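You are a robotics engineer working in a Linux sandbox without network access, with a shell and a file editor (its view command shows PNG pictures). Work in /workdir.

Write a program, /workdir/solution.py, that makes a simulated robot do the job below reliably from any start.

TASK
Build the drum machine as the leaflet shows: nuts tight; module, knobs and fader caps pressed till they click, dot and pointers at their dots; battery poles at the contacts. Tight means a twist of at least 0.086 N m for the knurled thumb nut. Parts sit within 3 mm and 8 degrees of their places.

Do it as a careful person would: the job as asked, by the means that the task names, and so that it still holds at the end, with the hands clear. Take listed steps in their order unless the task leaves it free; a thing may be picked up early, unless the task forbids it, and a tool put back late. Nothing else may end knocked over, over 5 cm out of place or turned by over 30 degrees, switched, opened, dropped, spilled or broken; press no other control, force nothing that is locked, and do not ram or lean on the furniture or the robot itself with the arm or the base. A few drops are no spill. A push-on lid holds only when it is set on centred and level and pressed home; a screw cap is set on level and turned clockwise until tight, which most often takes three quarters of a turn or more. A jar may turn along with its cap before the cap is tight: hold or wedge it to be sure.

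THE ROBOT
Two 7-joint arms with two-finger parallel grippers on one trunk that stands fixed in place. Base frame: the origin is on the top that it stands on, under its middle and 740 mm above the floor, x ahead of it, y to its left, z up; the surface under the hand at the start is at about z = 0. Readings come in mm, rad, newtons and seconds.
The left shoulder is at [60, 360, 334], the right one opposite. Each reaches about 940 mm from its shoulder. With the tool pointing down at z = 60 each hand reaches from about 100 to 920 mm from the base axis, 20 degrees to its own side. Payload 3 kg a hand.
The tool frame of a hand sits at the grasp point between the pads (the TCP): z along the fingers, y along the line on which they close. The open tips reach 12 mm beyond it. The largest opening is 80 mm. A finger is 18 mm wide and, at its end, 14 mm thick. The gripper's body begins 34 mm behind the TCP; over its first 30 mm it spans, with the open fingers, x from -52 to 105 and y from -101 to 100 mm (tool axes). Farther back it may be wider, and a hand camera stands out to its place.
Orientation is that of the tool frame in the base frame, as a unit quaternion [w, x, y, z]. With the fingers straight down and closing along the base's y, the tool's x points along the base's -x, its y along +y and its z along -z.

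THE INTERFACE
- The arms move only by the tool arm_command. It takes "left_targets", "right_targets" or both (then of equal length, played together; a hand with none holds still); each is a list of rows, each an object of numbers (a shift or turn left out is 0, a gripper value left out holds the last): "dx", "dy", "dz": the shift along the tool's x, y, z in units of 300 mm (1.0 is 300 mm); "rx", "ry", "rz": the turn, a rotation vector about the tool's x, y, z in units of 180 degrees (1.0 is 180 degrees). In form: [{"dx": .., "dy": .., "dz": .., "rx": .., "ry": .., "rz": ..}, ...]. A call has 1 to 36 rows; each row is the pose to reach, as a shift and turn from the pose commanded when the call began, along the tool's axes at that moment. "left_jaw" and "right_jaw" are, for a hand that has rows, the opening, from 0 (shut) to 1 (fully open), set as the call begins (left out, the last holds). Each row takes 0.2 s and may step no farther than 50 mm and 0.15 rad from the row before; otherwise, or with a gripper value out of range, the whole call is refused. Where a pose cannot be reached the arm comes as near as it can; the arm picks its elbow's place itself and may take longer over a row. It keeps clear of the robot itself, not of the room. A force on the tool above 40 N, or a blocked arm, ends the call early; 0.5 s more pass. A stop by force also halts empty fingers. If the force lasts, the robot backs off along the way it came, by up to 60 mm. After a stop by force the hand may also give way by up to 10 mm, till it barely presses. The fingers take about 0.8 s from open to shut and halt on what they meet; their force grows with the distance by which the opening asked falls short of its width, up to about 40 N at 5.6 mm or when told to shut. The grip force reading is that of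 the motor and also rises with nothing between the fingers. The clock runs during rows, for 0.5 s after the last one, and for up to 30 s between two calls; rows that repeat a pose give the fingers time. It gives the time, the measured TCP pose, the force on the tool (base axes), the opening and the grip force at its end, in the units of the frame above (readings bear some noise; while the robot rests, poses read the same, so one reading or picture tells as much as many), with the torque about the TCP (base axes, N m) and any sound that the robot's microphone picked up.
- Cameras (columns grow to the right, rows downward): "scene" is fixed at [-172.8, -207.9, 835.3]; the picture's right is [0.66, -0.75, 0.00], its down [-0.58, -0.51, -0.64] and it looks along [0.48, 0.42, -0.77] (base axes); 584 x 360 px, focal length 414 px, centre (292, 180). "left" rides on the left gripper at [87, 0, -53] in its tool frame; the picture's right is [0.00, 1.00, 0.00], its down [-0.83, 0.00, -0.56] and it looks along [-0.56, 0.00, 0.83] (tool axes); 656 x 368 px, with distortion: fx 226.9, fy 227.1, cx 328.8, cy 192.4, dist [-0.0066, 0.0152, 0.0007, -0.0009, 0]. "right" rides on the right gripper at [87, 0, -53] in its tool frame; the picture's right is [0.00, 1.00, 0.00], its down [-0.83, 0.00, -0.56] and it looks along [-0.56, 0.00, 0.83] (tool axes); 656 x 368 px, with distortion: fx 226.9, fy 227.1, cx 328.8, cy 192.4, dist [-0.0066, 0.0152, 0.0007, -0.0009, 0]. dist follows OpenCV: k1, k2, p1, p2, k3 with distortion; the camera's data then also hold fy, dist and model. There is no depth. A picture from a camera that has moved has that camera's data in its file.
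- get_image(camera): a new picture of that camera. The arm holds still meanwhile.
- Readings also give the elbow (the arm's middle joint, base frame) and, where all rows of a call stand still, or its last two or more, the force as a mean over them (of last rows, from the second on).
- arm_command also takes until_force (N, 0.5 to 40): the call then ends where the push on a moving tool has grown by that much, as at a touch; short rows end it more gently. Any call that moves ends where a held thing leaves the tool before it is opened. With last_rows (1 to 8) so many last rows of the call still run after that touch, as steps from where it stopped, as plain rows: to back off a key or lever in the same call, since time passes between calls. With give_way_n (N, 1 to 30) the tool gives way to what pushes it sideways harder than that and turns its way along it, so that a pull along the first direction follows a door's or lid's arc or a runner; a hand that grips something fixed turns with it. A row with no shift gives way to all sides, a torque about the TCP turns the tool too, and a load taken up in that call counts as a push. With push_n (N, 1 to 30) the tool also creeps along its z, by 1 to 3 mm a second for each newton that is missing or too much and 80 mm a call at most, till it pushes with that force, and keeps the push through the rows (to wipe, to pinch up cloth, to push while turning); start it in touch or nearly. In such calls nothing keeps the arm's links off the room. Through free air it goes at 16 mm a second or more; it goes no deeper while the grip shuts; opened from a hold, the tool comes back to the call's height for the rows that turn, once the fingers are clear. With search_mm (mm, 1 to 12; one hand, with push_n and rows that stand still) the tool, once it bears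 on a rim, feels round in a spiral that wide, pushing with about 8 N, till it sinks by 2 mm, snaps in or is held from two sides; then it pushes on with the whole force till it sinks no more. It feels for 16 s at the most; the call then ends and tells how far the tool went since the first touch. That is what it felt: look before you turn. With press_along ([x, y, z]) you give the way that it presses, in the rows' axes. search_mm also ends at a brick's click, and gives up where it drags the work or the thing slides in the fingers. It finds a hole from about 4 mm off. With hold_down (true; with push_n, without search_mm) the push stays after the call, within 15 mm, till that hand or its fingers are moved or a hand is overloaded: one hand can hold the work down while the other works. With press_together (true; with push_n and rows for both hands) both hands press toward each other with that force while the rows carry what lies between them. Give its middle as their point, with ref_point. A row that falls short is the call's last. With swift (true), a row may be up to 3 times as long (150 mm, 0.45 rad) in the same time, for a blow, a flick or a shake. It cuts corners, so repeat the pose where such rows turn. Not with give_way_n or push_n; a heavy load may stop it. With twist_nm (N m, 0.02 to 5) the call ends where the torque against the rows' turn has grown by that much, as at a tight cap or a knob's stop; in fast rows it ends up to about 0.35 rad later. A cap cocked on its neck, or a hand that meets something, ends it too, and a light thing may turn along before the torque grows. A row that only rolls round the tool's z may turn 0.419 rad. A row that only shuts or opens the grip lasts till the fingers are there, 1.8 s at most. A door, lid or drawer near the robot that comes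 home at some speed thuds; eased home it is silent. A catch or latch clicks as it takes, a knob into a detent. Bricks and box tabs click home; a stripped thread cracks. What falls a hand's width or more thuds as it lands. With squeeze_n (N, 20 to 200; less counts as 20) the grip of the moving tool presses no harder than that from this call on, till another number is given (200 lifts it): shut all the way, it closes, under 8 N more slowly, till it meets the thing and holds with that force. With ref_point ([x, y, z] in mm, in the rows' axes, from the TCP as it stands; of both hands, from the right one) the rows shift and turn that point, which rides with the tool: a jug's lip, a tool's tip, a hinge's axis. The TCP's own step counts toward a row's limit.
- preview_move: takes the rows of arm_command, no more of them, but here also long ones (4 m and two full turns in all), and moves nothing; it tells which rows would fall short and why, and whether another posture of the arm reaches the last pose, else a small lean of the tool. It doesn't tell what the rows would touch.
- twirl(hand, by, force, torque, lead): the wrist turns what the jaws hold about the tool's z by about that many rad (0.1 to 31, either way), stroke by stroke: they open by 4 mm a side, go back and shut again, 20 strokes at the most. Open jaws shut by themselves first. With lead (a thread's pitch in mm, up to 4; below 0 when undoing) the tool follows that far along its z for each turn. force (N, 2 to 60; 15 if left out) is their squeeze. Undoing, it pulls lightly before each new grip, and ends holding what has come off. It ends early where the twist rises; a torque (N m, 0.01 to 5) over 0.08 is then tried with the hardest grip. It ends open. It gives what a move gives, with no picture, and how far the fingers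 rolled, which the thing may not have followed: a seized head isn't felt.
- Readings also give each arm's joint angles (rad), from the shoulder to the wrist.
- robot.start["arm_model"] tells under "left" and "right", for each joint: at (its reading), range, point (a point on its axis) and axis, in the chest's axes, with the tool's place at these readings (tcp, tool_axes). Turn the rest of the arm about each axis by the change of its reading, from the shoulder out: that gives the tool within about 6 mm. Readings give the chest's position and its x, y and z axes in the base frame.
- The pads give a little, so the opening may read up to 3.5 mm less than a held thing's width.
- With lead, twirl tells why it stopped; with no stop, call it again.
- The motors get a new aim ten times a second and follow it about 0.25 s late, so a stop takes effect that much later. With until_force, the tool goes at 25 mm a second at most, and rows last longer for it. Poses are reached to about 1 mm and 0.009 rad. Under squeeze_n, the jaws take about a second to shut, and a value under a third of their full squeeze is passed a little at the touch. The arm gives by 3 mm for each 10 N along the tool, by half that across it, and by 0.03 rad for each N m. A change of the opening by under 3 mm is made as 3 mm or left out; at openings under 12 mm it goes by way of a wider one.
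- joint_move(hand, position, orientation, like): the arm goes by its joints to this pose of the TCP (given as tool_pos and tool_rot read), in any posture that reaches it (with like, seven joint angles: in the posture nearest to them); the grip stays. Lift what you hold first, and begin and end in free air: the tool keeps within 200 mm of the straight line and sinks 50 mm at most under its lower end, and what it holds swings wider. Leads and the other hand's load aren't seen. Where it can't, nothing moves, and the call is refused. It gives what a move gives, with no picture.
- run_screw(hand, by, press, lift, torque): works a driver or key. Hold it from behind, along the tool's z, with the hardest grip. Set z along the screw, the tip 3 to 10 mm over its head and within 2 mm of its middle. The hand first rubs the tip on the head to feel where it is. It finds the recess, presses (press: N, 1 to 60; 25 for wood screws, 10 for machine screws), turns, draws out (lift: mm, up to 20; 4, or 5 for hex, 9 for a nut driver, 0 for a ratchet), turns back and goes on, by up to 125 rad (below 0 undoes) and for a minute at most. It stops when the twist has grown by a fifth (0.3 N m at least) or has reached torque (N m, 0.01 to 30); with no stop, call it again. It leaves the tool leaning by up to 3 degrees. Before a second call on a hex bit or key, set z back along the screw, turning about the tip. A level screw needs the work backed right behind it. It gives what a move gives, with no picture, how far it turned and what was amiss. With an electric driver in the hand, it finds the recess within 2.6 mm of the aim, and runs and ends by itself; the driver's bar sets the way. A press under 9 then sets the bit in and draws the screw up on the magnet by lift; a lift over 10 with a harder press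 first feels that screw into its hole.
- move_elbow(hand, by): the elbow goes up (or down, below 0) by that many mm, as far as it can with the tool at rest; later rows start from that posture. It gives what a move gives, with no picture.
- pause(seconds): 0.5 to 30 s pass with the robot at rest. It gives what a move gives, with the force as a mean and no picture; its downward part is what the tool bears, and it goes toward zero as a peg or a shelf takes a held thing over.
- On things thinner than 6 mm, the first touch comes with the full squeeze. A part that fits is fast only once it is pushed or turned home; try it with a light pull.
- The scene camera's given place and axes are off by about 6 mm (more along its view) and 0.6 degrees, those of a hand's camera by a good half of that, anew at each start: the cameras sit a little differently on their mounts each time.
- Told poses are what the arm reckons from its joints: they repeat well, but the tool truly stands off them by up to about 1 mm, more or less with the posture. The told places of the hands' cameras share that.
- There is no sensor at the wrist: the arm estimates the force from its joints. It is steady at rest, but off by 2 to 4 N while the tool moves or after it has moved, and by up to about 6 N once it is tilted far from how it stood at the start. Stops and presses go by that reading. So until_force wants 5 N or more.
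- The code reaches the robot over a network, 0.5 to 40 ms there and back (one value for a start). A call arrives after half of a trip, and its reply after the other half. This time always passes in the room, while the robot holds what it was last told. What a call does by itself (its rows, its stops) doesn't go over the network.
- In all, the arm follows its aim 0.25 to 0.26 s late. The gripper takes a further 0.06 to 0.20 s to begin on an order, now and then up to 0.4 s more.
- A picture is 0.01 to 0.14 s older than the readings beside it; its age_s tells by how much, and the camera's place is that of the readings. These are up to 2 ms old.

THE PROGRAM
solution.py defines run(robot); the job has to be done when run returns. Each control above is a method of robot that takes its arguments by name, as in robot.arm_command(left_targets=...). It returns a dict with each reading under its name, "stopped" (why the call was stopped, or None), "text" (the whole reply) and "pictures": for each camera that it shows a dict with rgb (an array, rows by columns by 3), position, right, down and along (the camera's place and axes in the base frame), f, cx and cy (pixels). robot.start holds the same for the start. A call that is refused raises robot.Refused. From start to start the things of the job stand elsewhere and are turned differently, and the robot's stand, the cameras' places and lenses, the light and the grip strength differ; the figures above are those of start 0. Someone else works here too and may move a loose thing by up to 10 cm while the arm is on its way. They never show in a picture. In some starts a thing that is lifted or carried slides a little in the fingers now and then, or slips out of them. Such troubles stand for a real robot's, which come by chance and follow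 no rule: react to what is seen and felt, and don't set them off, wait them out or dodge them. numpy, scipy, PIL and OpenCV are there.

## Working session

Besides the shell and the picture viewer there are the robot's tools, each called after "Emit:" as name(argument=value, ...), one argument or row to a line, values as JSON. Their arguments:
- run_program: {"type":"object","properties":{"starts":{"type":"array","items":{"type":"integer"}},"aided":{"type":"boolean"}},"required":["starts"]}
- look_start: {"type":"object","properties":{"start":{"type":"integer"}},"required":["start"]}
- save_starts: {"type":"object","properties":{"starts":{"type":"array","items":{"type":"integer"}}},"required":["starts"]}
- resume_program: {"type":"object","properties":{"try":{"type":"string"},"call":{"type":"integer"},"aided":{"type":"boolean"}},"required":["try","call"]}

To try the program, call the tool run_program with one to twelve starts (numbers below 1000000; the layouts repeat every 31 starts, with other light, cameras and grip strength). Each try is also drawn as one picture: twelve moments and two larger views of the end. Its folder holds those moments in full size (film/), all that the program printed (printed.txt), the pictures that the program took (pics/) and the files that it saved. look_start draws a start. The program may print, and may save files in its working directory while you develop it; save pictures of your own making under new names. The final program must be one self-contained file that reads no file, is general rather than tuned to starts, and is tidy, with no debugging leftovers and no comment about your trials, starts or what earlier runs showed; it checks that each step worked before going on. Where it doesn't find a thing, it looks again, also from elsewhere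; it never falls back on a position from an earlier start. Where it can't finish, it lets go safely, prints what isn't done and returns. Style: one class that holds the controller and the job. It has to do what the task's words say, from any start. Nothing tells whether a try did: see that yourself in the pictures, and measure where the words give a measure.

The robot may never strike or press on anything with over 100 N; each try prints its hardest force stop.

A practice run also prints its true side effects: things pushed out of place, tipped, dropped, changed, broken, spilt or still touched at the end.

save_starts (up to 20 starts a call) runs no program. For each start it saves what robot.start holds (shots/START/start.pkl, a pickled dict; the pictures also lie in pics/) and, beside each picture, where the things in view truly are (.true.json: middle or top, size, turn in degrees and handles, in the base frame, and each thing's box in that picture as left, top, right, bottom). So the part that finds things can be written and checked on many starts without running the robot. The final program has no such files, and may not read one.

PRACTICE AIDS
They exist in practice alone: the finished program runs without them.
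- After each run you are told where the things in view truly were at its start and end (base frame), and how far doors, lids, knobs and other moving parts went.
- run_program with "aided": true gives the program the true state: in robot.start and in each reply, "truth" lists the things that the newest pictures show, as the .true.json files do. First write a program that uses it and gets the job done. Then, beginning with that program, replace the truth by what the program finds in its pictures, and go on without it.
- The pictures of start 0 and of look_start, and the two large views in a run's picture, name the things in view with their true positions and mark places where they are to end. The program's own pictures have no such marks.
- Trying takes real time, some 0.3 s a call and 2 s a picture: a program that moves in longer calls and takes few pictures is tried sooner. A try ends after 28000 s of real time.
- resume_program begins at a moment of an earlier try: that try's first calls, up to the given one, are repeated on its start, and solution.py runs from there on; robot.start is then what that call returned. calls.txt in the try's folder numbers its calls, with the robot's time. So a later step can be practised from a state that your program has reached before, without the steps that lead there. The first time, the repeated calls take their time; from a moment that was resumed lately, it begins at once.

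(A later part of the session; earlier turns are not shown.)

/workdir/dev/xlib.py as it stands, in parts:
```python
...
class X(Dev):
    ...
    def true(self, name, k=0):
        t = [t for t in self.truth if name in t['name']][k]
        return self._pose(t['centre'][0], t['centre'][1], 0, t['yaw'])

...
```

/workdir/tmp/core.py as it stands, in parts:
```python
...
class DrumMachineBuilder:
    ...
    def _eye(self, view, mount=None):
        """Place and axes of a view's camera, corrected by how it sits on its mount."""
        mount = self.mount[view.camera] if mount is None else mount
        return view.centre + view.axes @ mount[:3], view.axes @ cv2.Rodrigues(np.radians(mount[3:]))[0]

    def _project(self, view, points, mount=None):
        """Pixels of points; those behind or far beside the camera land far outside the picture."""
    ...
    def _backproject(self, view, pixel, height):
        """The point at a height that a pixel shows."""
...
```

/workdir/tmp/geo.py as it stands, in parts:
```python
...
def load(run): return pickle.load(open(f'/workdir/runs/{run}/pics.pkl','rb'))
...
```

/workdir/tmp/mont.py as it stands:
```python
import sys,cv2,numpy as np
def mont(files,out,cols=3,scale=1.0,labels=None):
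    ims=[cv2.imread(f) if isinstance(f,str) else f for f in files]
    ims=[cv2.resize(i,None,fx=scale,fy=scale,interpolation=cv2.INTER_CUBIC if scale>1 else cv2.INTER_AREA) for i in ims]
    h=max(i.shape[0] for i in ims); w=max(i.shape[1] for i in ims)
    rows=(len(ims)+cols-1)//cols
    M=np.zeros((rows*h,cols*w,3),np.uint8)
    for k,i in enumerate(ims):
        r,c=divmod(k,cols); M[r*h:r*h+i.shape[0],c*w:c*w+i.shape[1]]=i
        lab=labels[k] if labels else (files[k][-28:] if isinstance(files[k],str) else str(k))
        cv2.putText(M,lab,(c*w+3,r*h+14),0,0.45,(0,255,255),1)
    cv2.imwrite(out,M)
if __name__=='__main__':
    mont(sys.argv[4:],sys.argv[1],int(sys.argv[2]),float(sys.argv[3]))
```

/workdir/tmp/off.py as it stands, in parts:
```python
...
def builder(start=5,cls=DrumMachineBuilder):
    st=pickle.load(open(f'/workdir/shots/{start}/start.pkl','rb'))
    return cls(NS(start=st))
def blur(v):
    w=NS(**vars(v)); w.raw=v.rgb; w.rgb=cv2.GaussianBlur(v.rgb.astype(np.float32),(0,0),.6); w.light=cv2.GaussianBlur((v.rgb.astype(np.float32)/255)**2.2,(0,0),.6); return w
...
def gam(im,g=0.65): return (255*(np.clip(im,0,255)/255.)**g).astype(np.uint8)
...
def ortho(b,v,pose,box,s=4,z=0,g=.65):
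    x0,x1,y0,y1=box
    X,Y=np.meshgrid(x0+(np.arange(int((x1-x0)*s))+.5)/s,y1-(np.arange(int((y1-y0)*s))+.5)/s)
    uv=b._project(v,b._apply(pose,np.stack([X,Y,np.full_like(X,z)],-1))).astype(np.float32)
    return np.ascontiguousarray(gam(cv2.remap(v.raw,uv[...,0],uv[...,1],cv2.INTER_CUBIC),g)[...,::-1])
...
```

View /workdir/runs/025_start9/film.png

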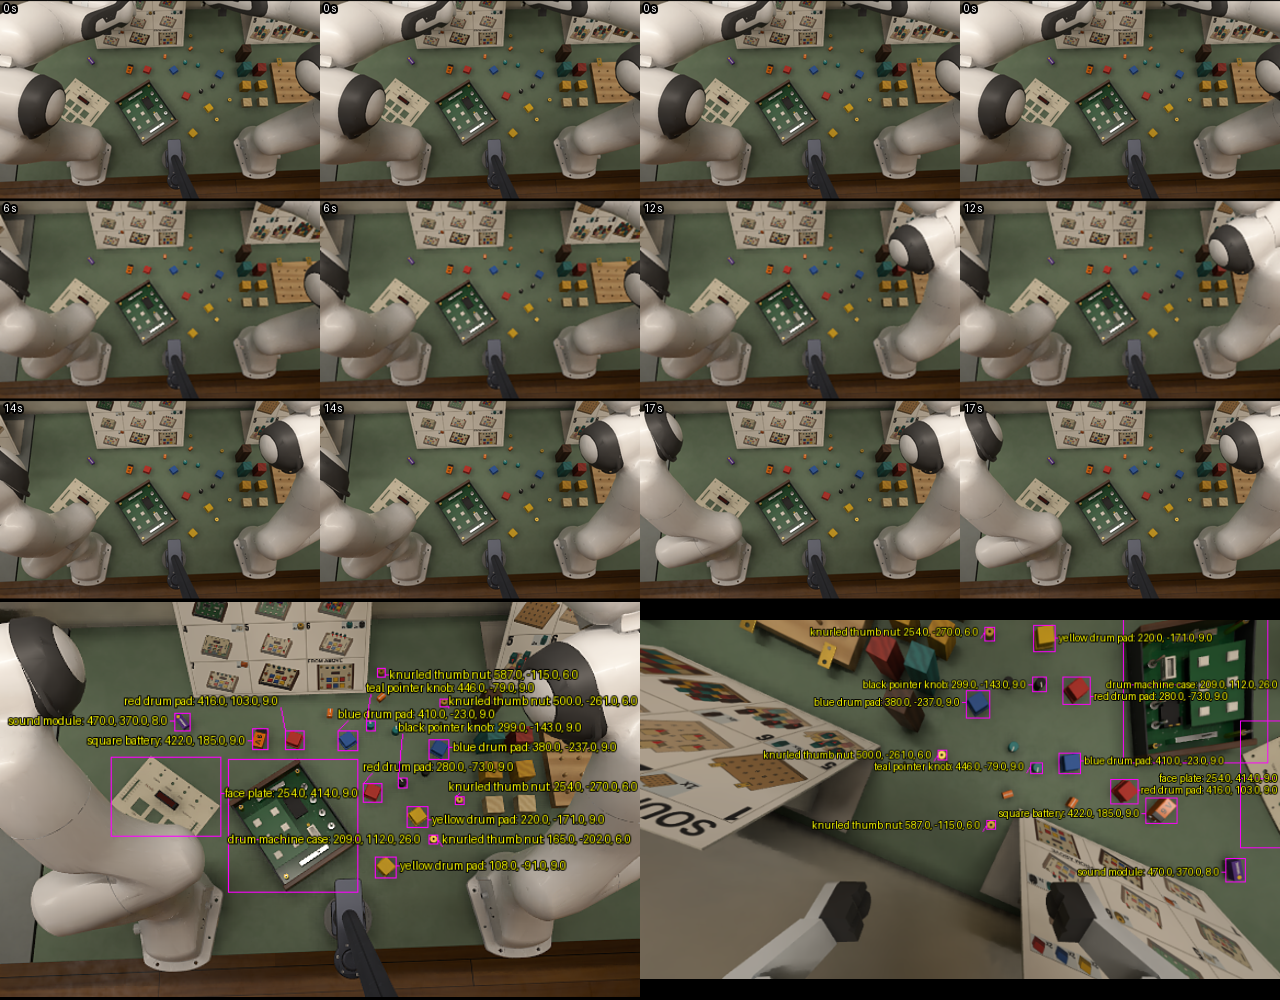

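View /workdir/runs/025_start0/film.png

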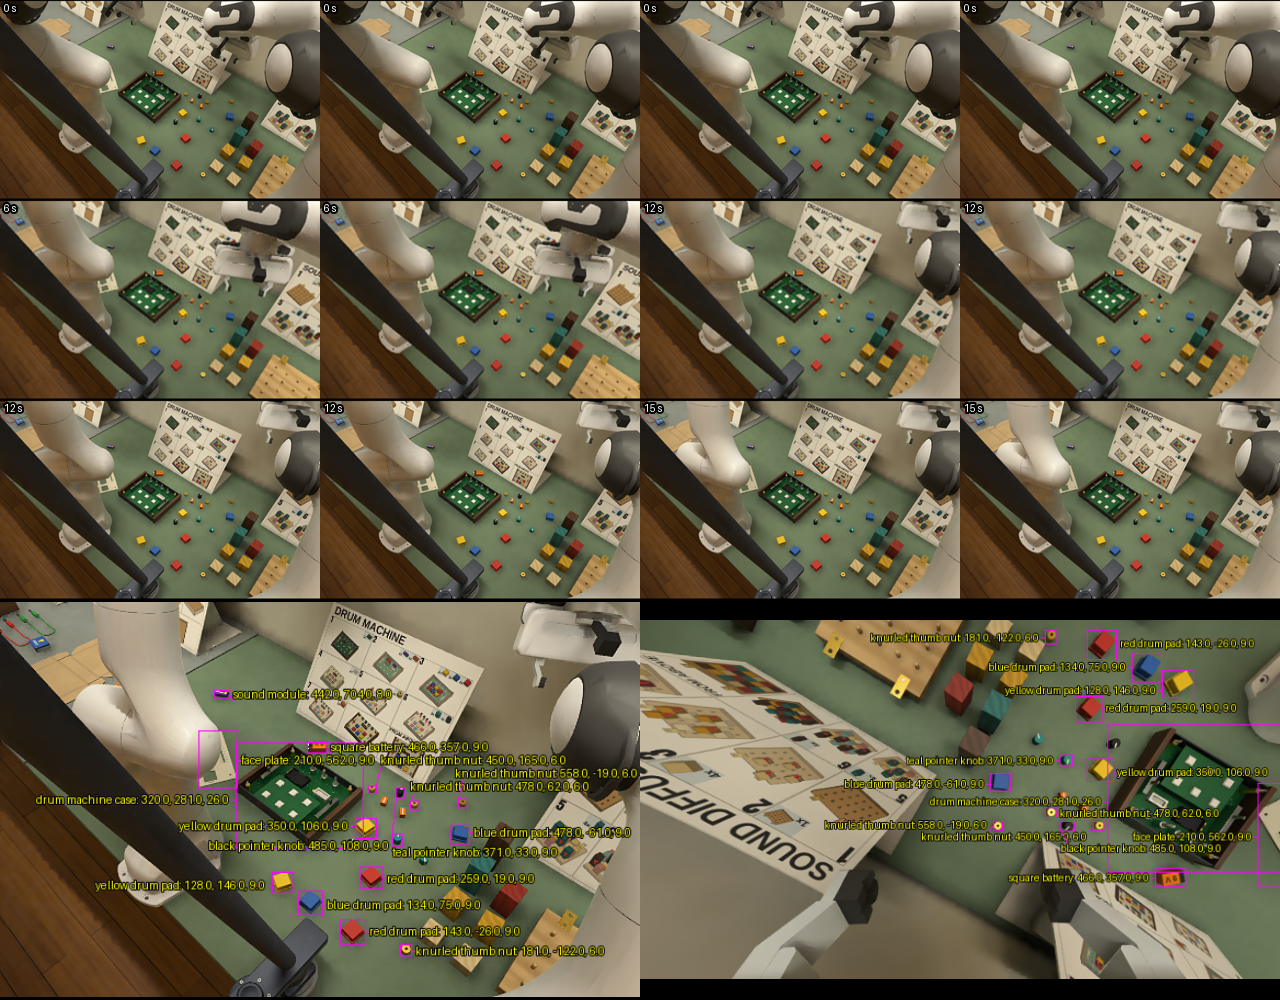

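```bash
cd /workdir; cat >> tmp/off.py <<'EOF'
def sviews(run,s):
    return [blur(v) for v in pickle.load(open(f'/workdir/runs/{int(run):03d}_start{s}/pics.pkl','rb'))]
EOF
cat > tmp/t12.py <<'EOF'
from off import *
b=builder(); ims=[]
for s in (0,3,8,9,11,6):
    V=sviews(25,s)
    for k in (5,9):
        im=ortho(b,V[k],np.eye(4),(300,900,-700,900),s=.6,g=.8)
        for x in (700,750,800): cv2.line(im,(int((x-300)*.6),0),(int((x-300)*.6),2000),(0,0,255),1)
        ims.append(im)
mont(ims[:10],'/workdir/tmp/a.png',5,1,[str(i) for i in range(10)])
EOF
python3 tmp/t12.py
```

```text
(no output)
```

View /workdir/tmp/a.png

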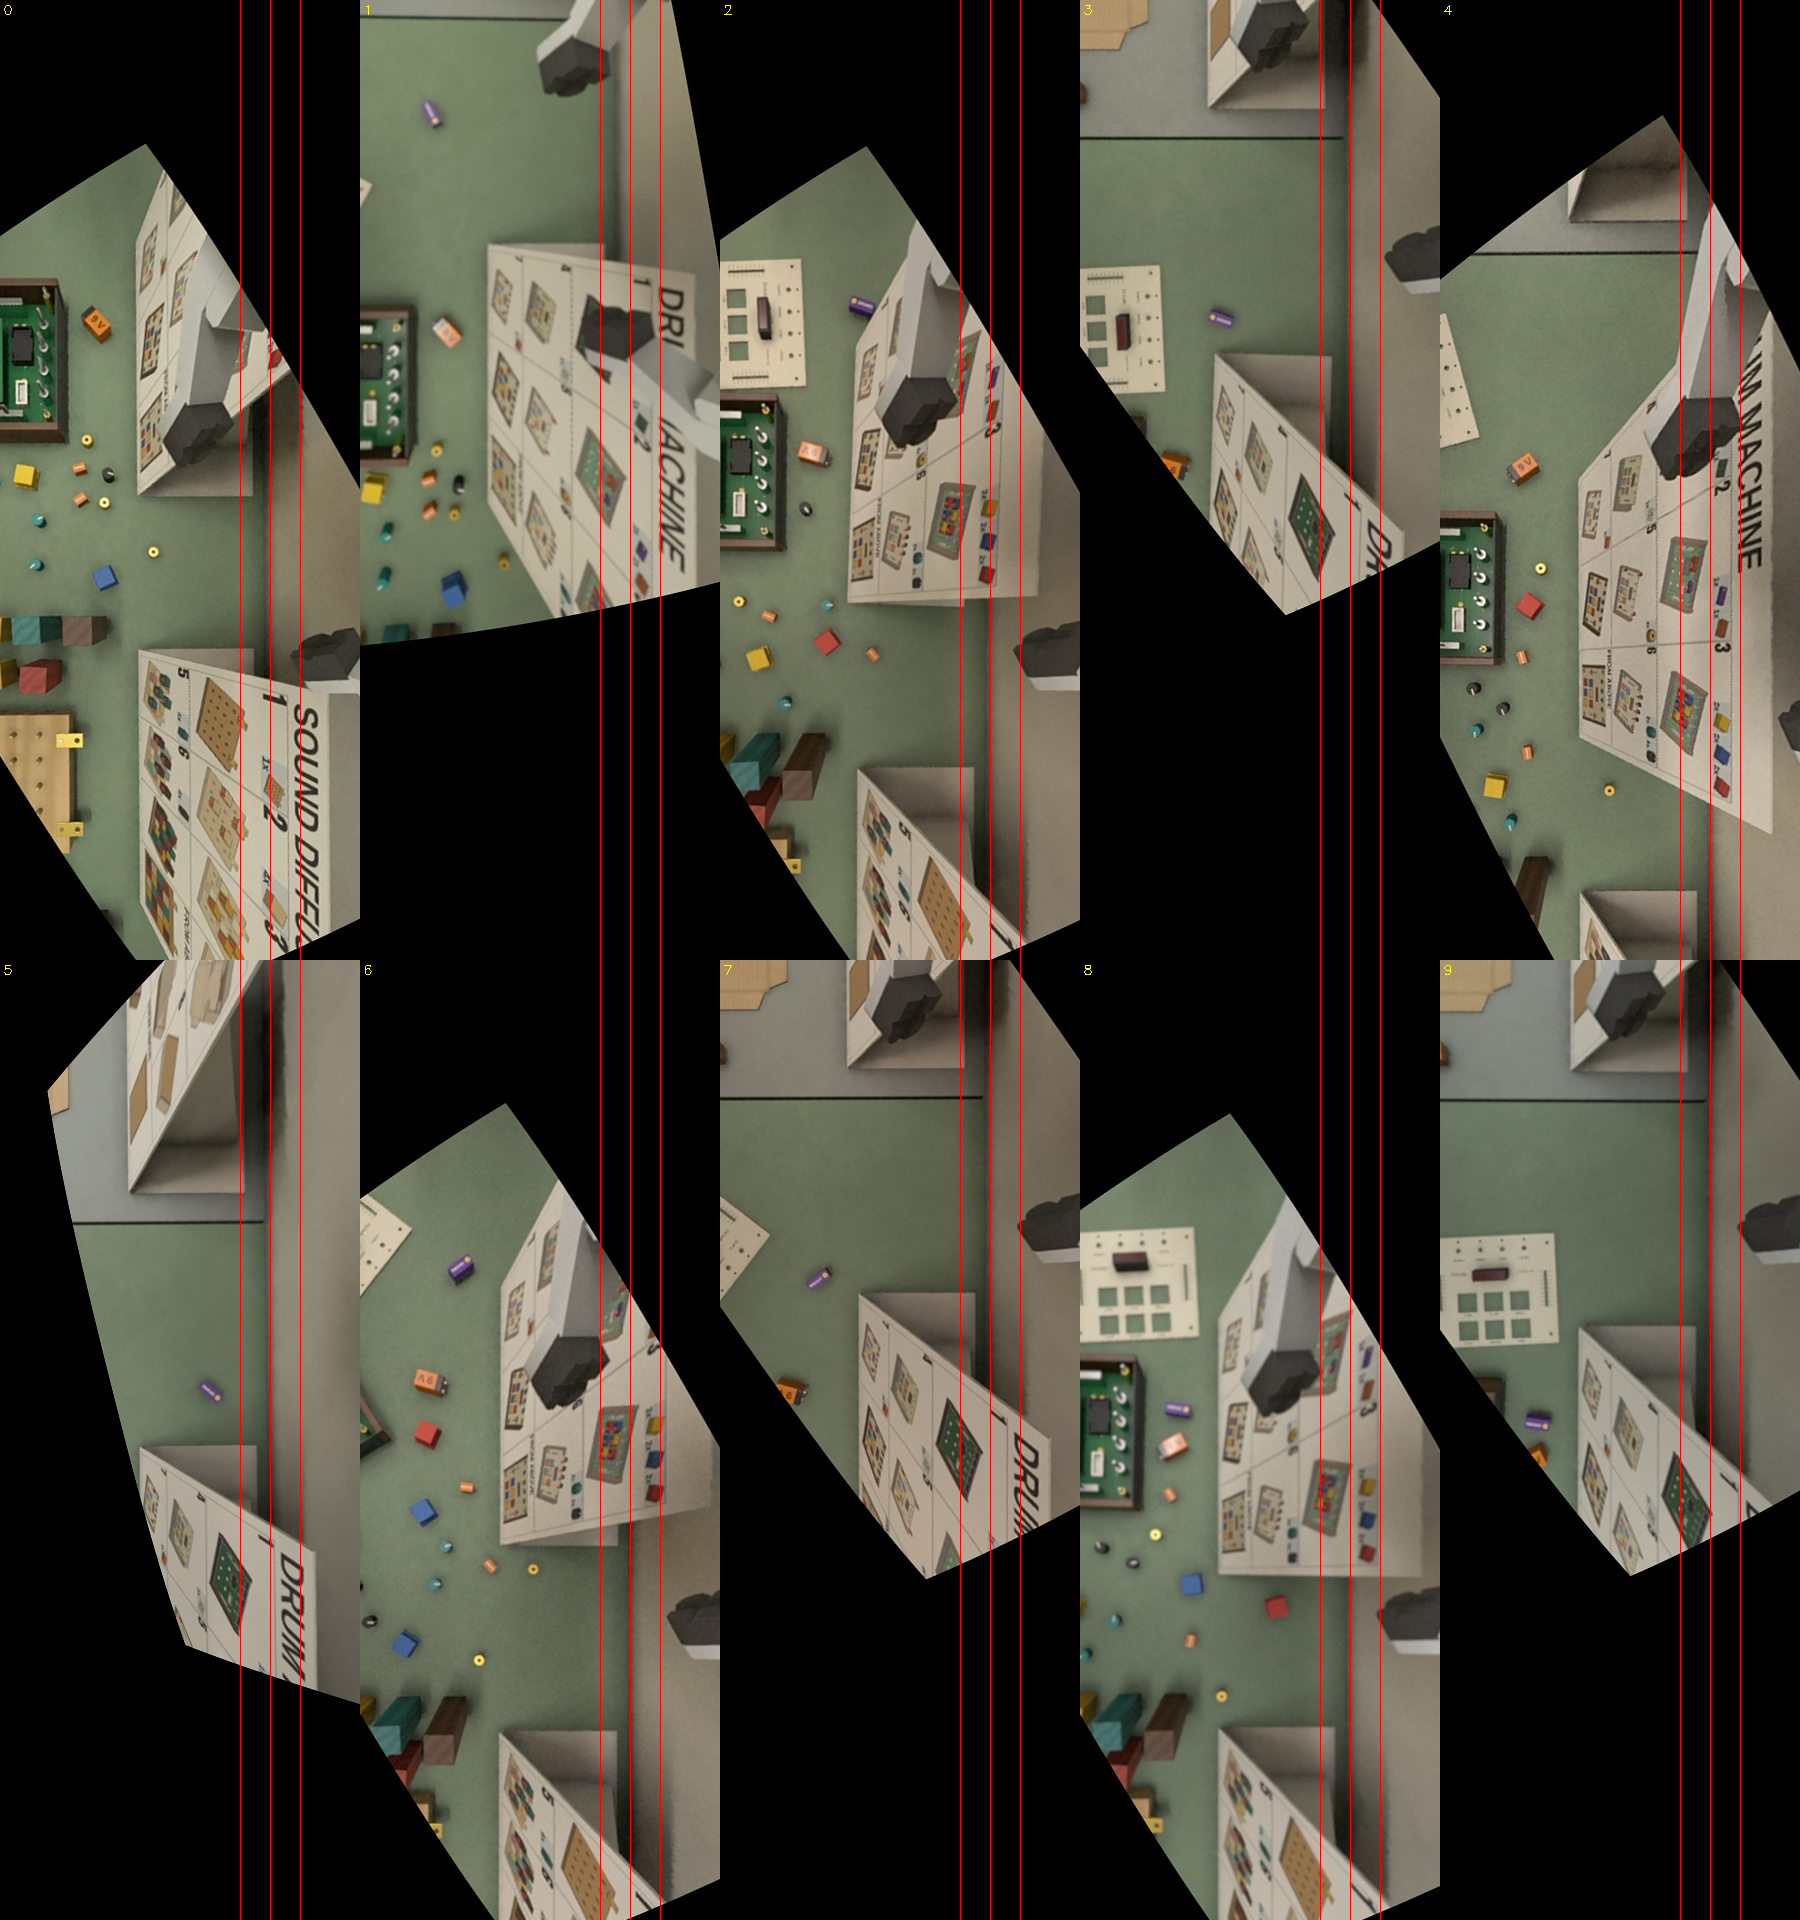

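```bash
cd /workdir
cat > tmp/t13.py <<'EOF'
from off import *
def sceneview(s):
    p=pickle.load(open(f'/workdir/shots/{s}/start.pkl','rb'))['pictures']['scene']
    return blur(NS(camera='scene',rgb=p['rgb'],centre=np.array(p['position'],float),axes=np.stack([p['right'],p['down'],p['along']],1),focal=np.array([p['f']]*2),middle=np.array([p['cx'],p['cy']]),dist=np.zeros(5),tool=None,width=0))
if __name__=='__main__':
  b=builder(); ims=[]; S=(0,8,14,27,24,17)
  for s in S:
    v=sceneview(s); im=np.ascontiguousarray(cv2.resize(gam(v.raw,.7)[...,::-1],None,fx=1.5,fy=1.5))
    for z in range(0,800,100):
        for x,col in((0,(0,0,255)),(-100,(0,255,255))):
            u=b._project(v,np.array([x,0,z]))*1.5; cv2.circle(im,tuple(int(c) for c in u),3,col,-1)
    ims.append(im)
  mont(ims,'/workdir/tmp/a.png',2,1,[str(s) for s in S])
EOF
python3 tmp/t13.py; grep -h REFUSED runs/025*/log.txt
```

```text
   REFUSED joint_move {} joint_move was refused: it found no way there; nothing moved
   REFUSED joint_move {} joint_move was refused: it found no way there; nothing moved
   REFUSED joint_move {} joint_move was refused: it found no way there; nothing moved
   REFUSED joint_move {} joint_move was refused: it found no way there; nothing moved
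```

View /workdir/tmp/a.png

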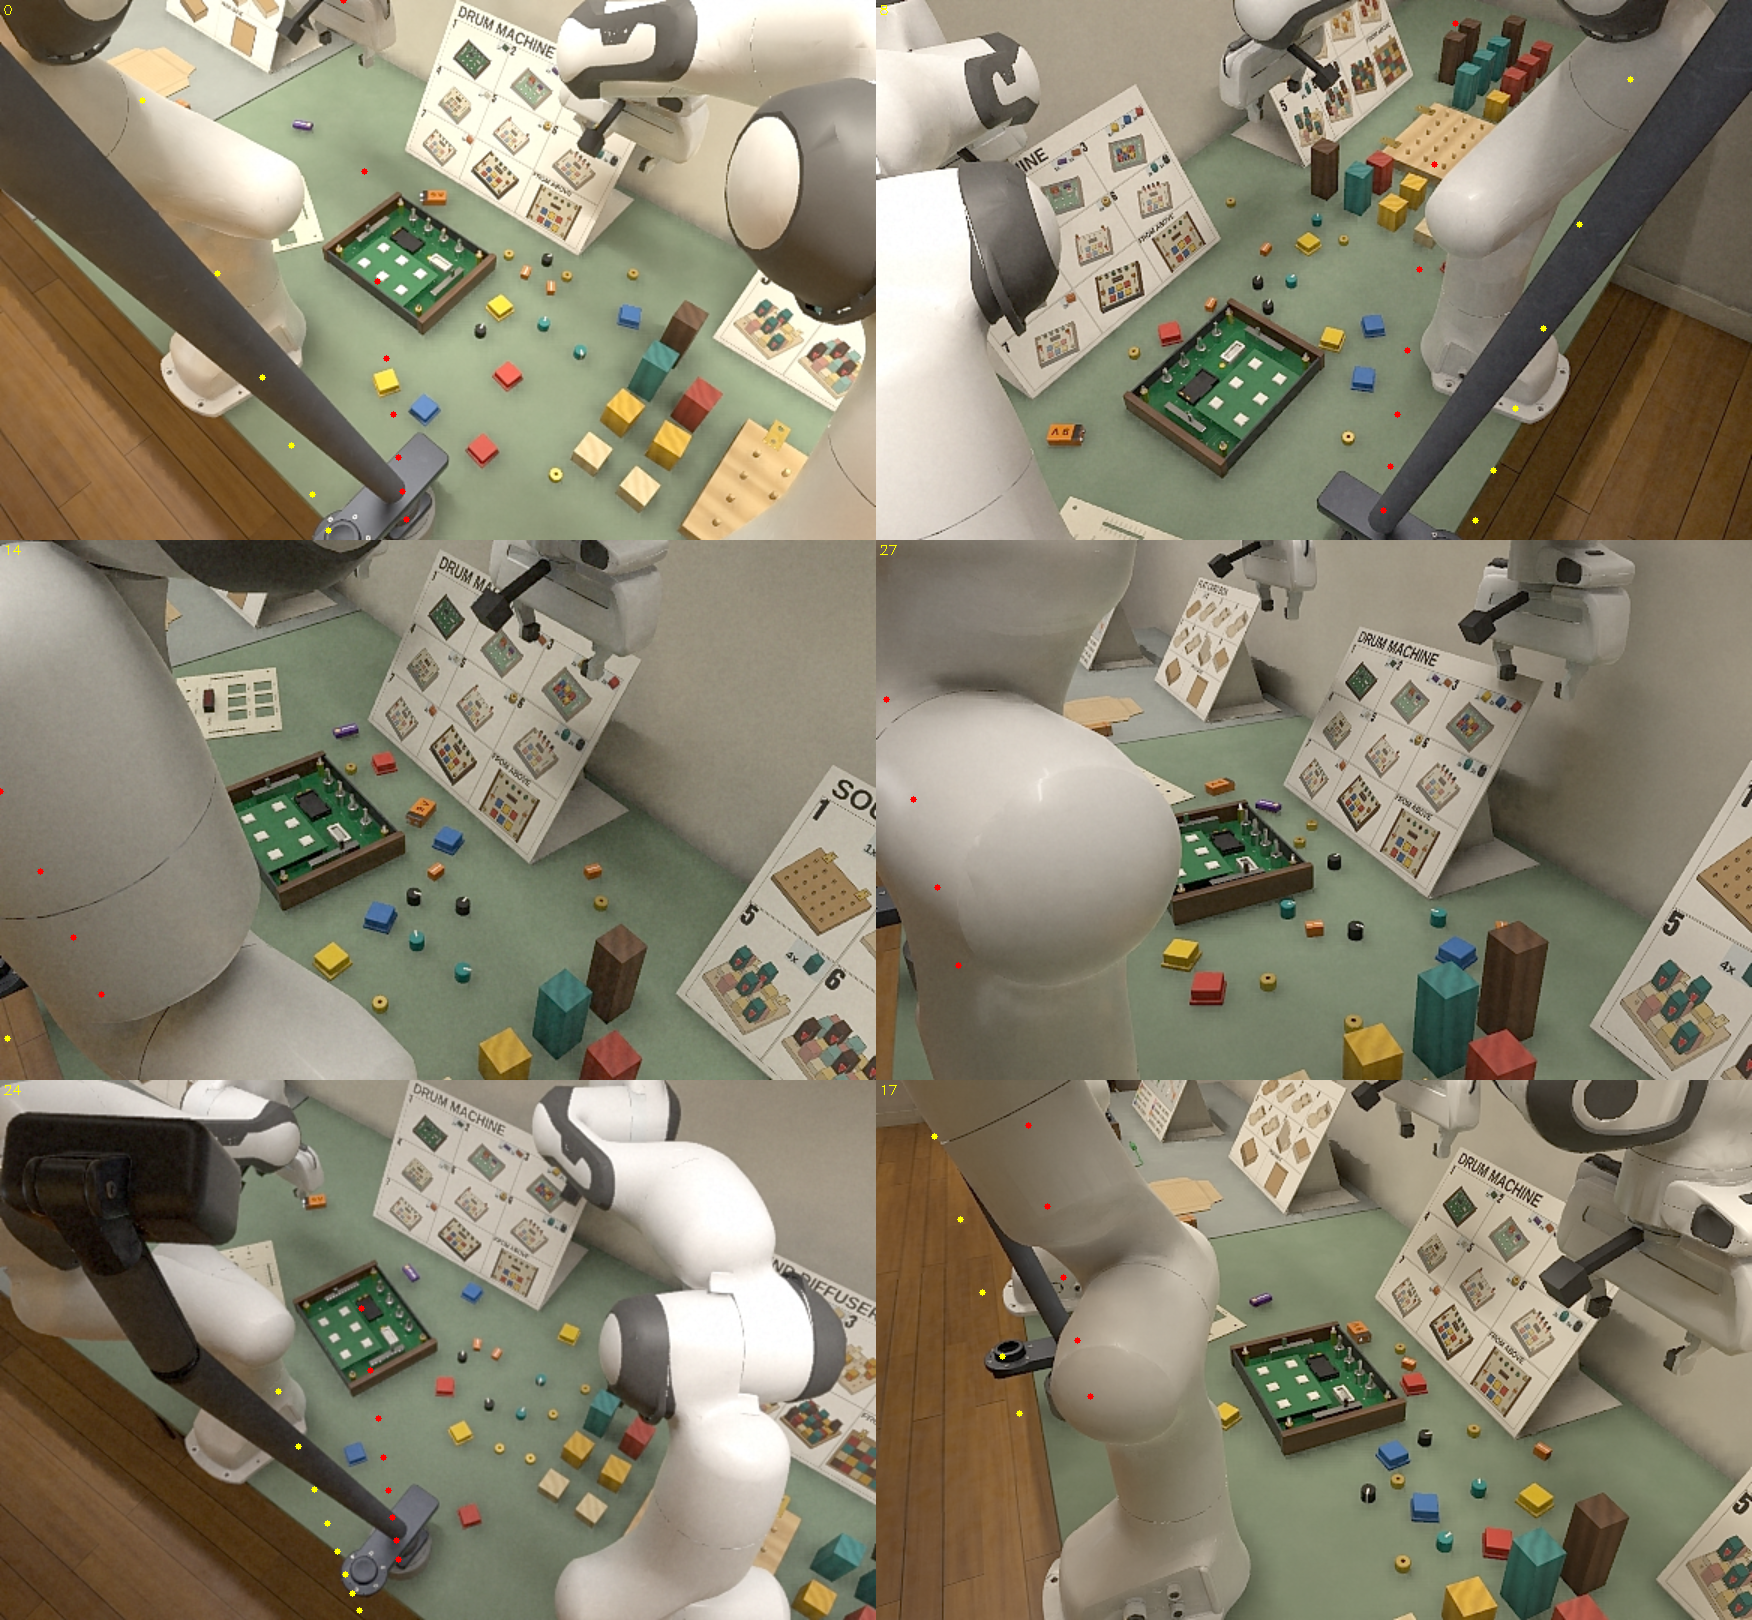

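```bash
cd /workdir; cat > tmp/t14.py <<'EOF'
from t13 import *
import json,glob
b=builder()
v=sceneview(8)
for px in ((744,275),(800,295),(870,312)): print('side wall foot',b._backproject(v,np.array(px)/1.5,-740))
print('table corner',b._backproject(v,np.array((742,262))/1.5,0))
seen=set()
for s in range(31):
    for f in glob.glob(f'/workdir/shots/{s}/pics/*.true.json'):
        for t in json.load(open(f)):
            if not any(k in t['name'] for k in('drum pad','nut','knob','cap','battery','module','face plate','case')) and (t['name'] not in seen or 'leaflet' in t['name']):
                seen.add(t['name']); print(s,t['name'],t['centre'],t['size'],t['yaw'])
EOF
python3 tmp/t14.py | awk '!a[$0]++' | head -70; python3 - <<'EOF'
import sys; sys.path.insert(0,'/workdir/tmp')
from t13 import *
b=builder()
def tri(obs):
    A=np.zeros((3,3));B=np.zeros(3)
    for v,px,sh in obs:
        c=b._eye(v)[0]-[0,sh,0]; d=b._backproject(v,np.array(px)/1.5,0)-b._eye(v)[0]; d/=np.linalg.norm(d); M=np.eye(3)-np.outer(d,d); A+=M;B+=M@c
    return np.linalg.solve(A,B)
v=sceneview(27)
print('27 foot R',b._backproject(v,np.array((1430-876,893-540))/1.5,0),'back',b._backproject(v,np.array((1538-876,863-540))/1.5,0),'topR',b._backproject(v,np.array((1541-876,678-540))/1.5,265),'topL',b._backproject(v,np.array((1360-876,628-540))/1.5,265))
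EOF
```

```text
side wall foot [  -14.7  -1444.43  -740.  ]
side wall foot [ -178.81 -1461.43  -740.  ]
side wall foot [ -365.01 -1513.26  -740.  ]
table corner [ -67.45 -659.6     0.  ]
27 foot R [ 548.86 -112.75    0.  ] back [ 729.99 -117.09    0.  ] topR [ 692.06 -111.08  265.  ] topL [666.57 278.26 265.  ]Traceback (most recent call last):
  File "/workdir/tmp/t14.py", line 11, in <module>
    if not any(k in t['name'] for k in('drum pad','nut','knob','cap','battery','module','face plate','case')) and (t['name'] not in seen or 'leaflet' in t['name']):
           ~~~^^^^^^^^^^^^^^^^^^^^^^^^^^^^^^^^^^^^^^^^^^^^^^^^^^^^^^^^^^^^^^^^^^^^^^^^^^^^^^^^^^^^^^^^^^^^^^^
  File "/workdir/tmp/t14.py", line 11, in <genexpr>
    if not any(k in t['name'] for k in('drum pad','nut','knob','cap','battery','module','face plate','case')) and (t['name'] not in seen or 'leaflet' in t['name']):
                    ~^^^^^^^^
TypeError: string indices must be integers, not 'str'
```

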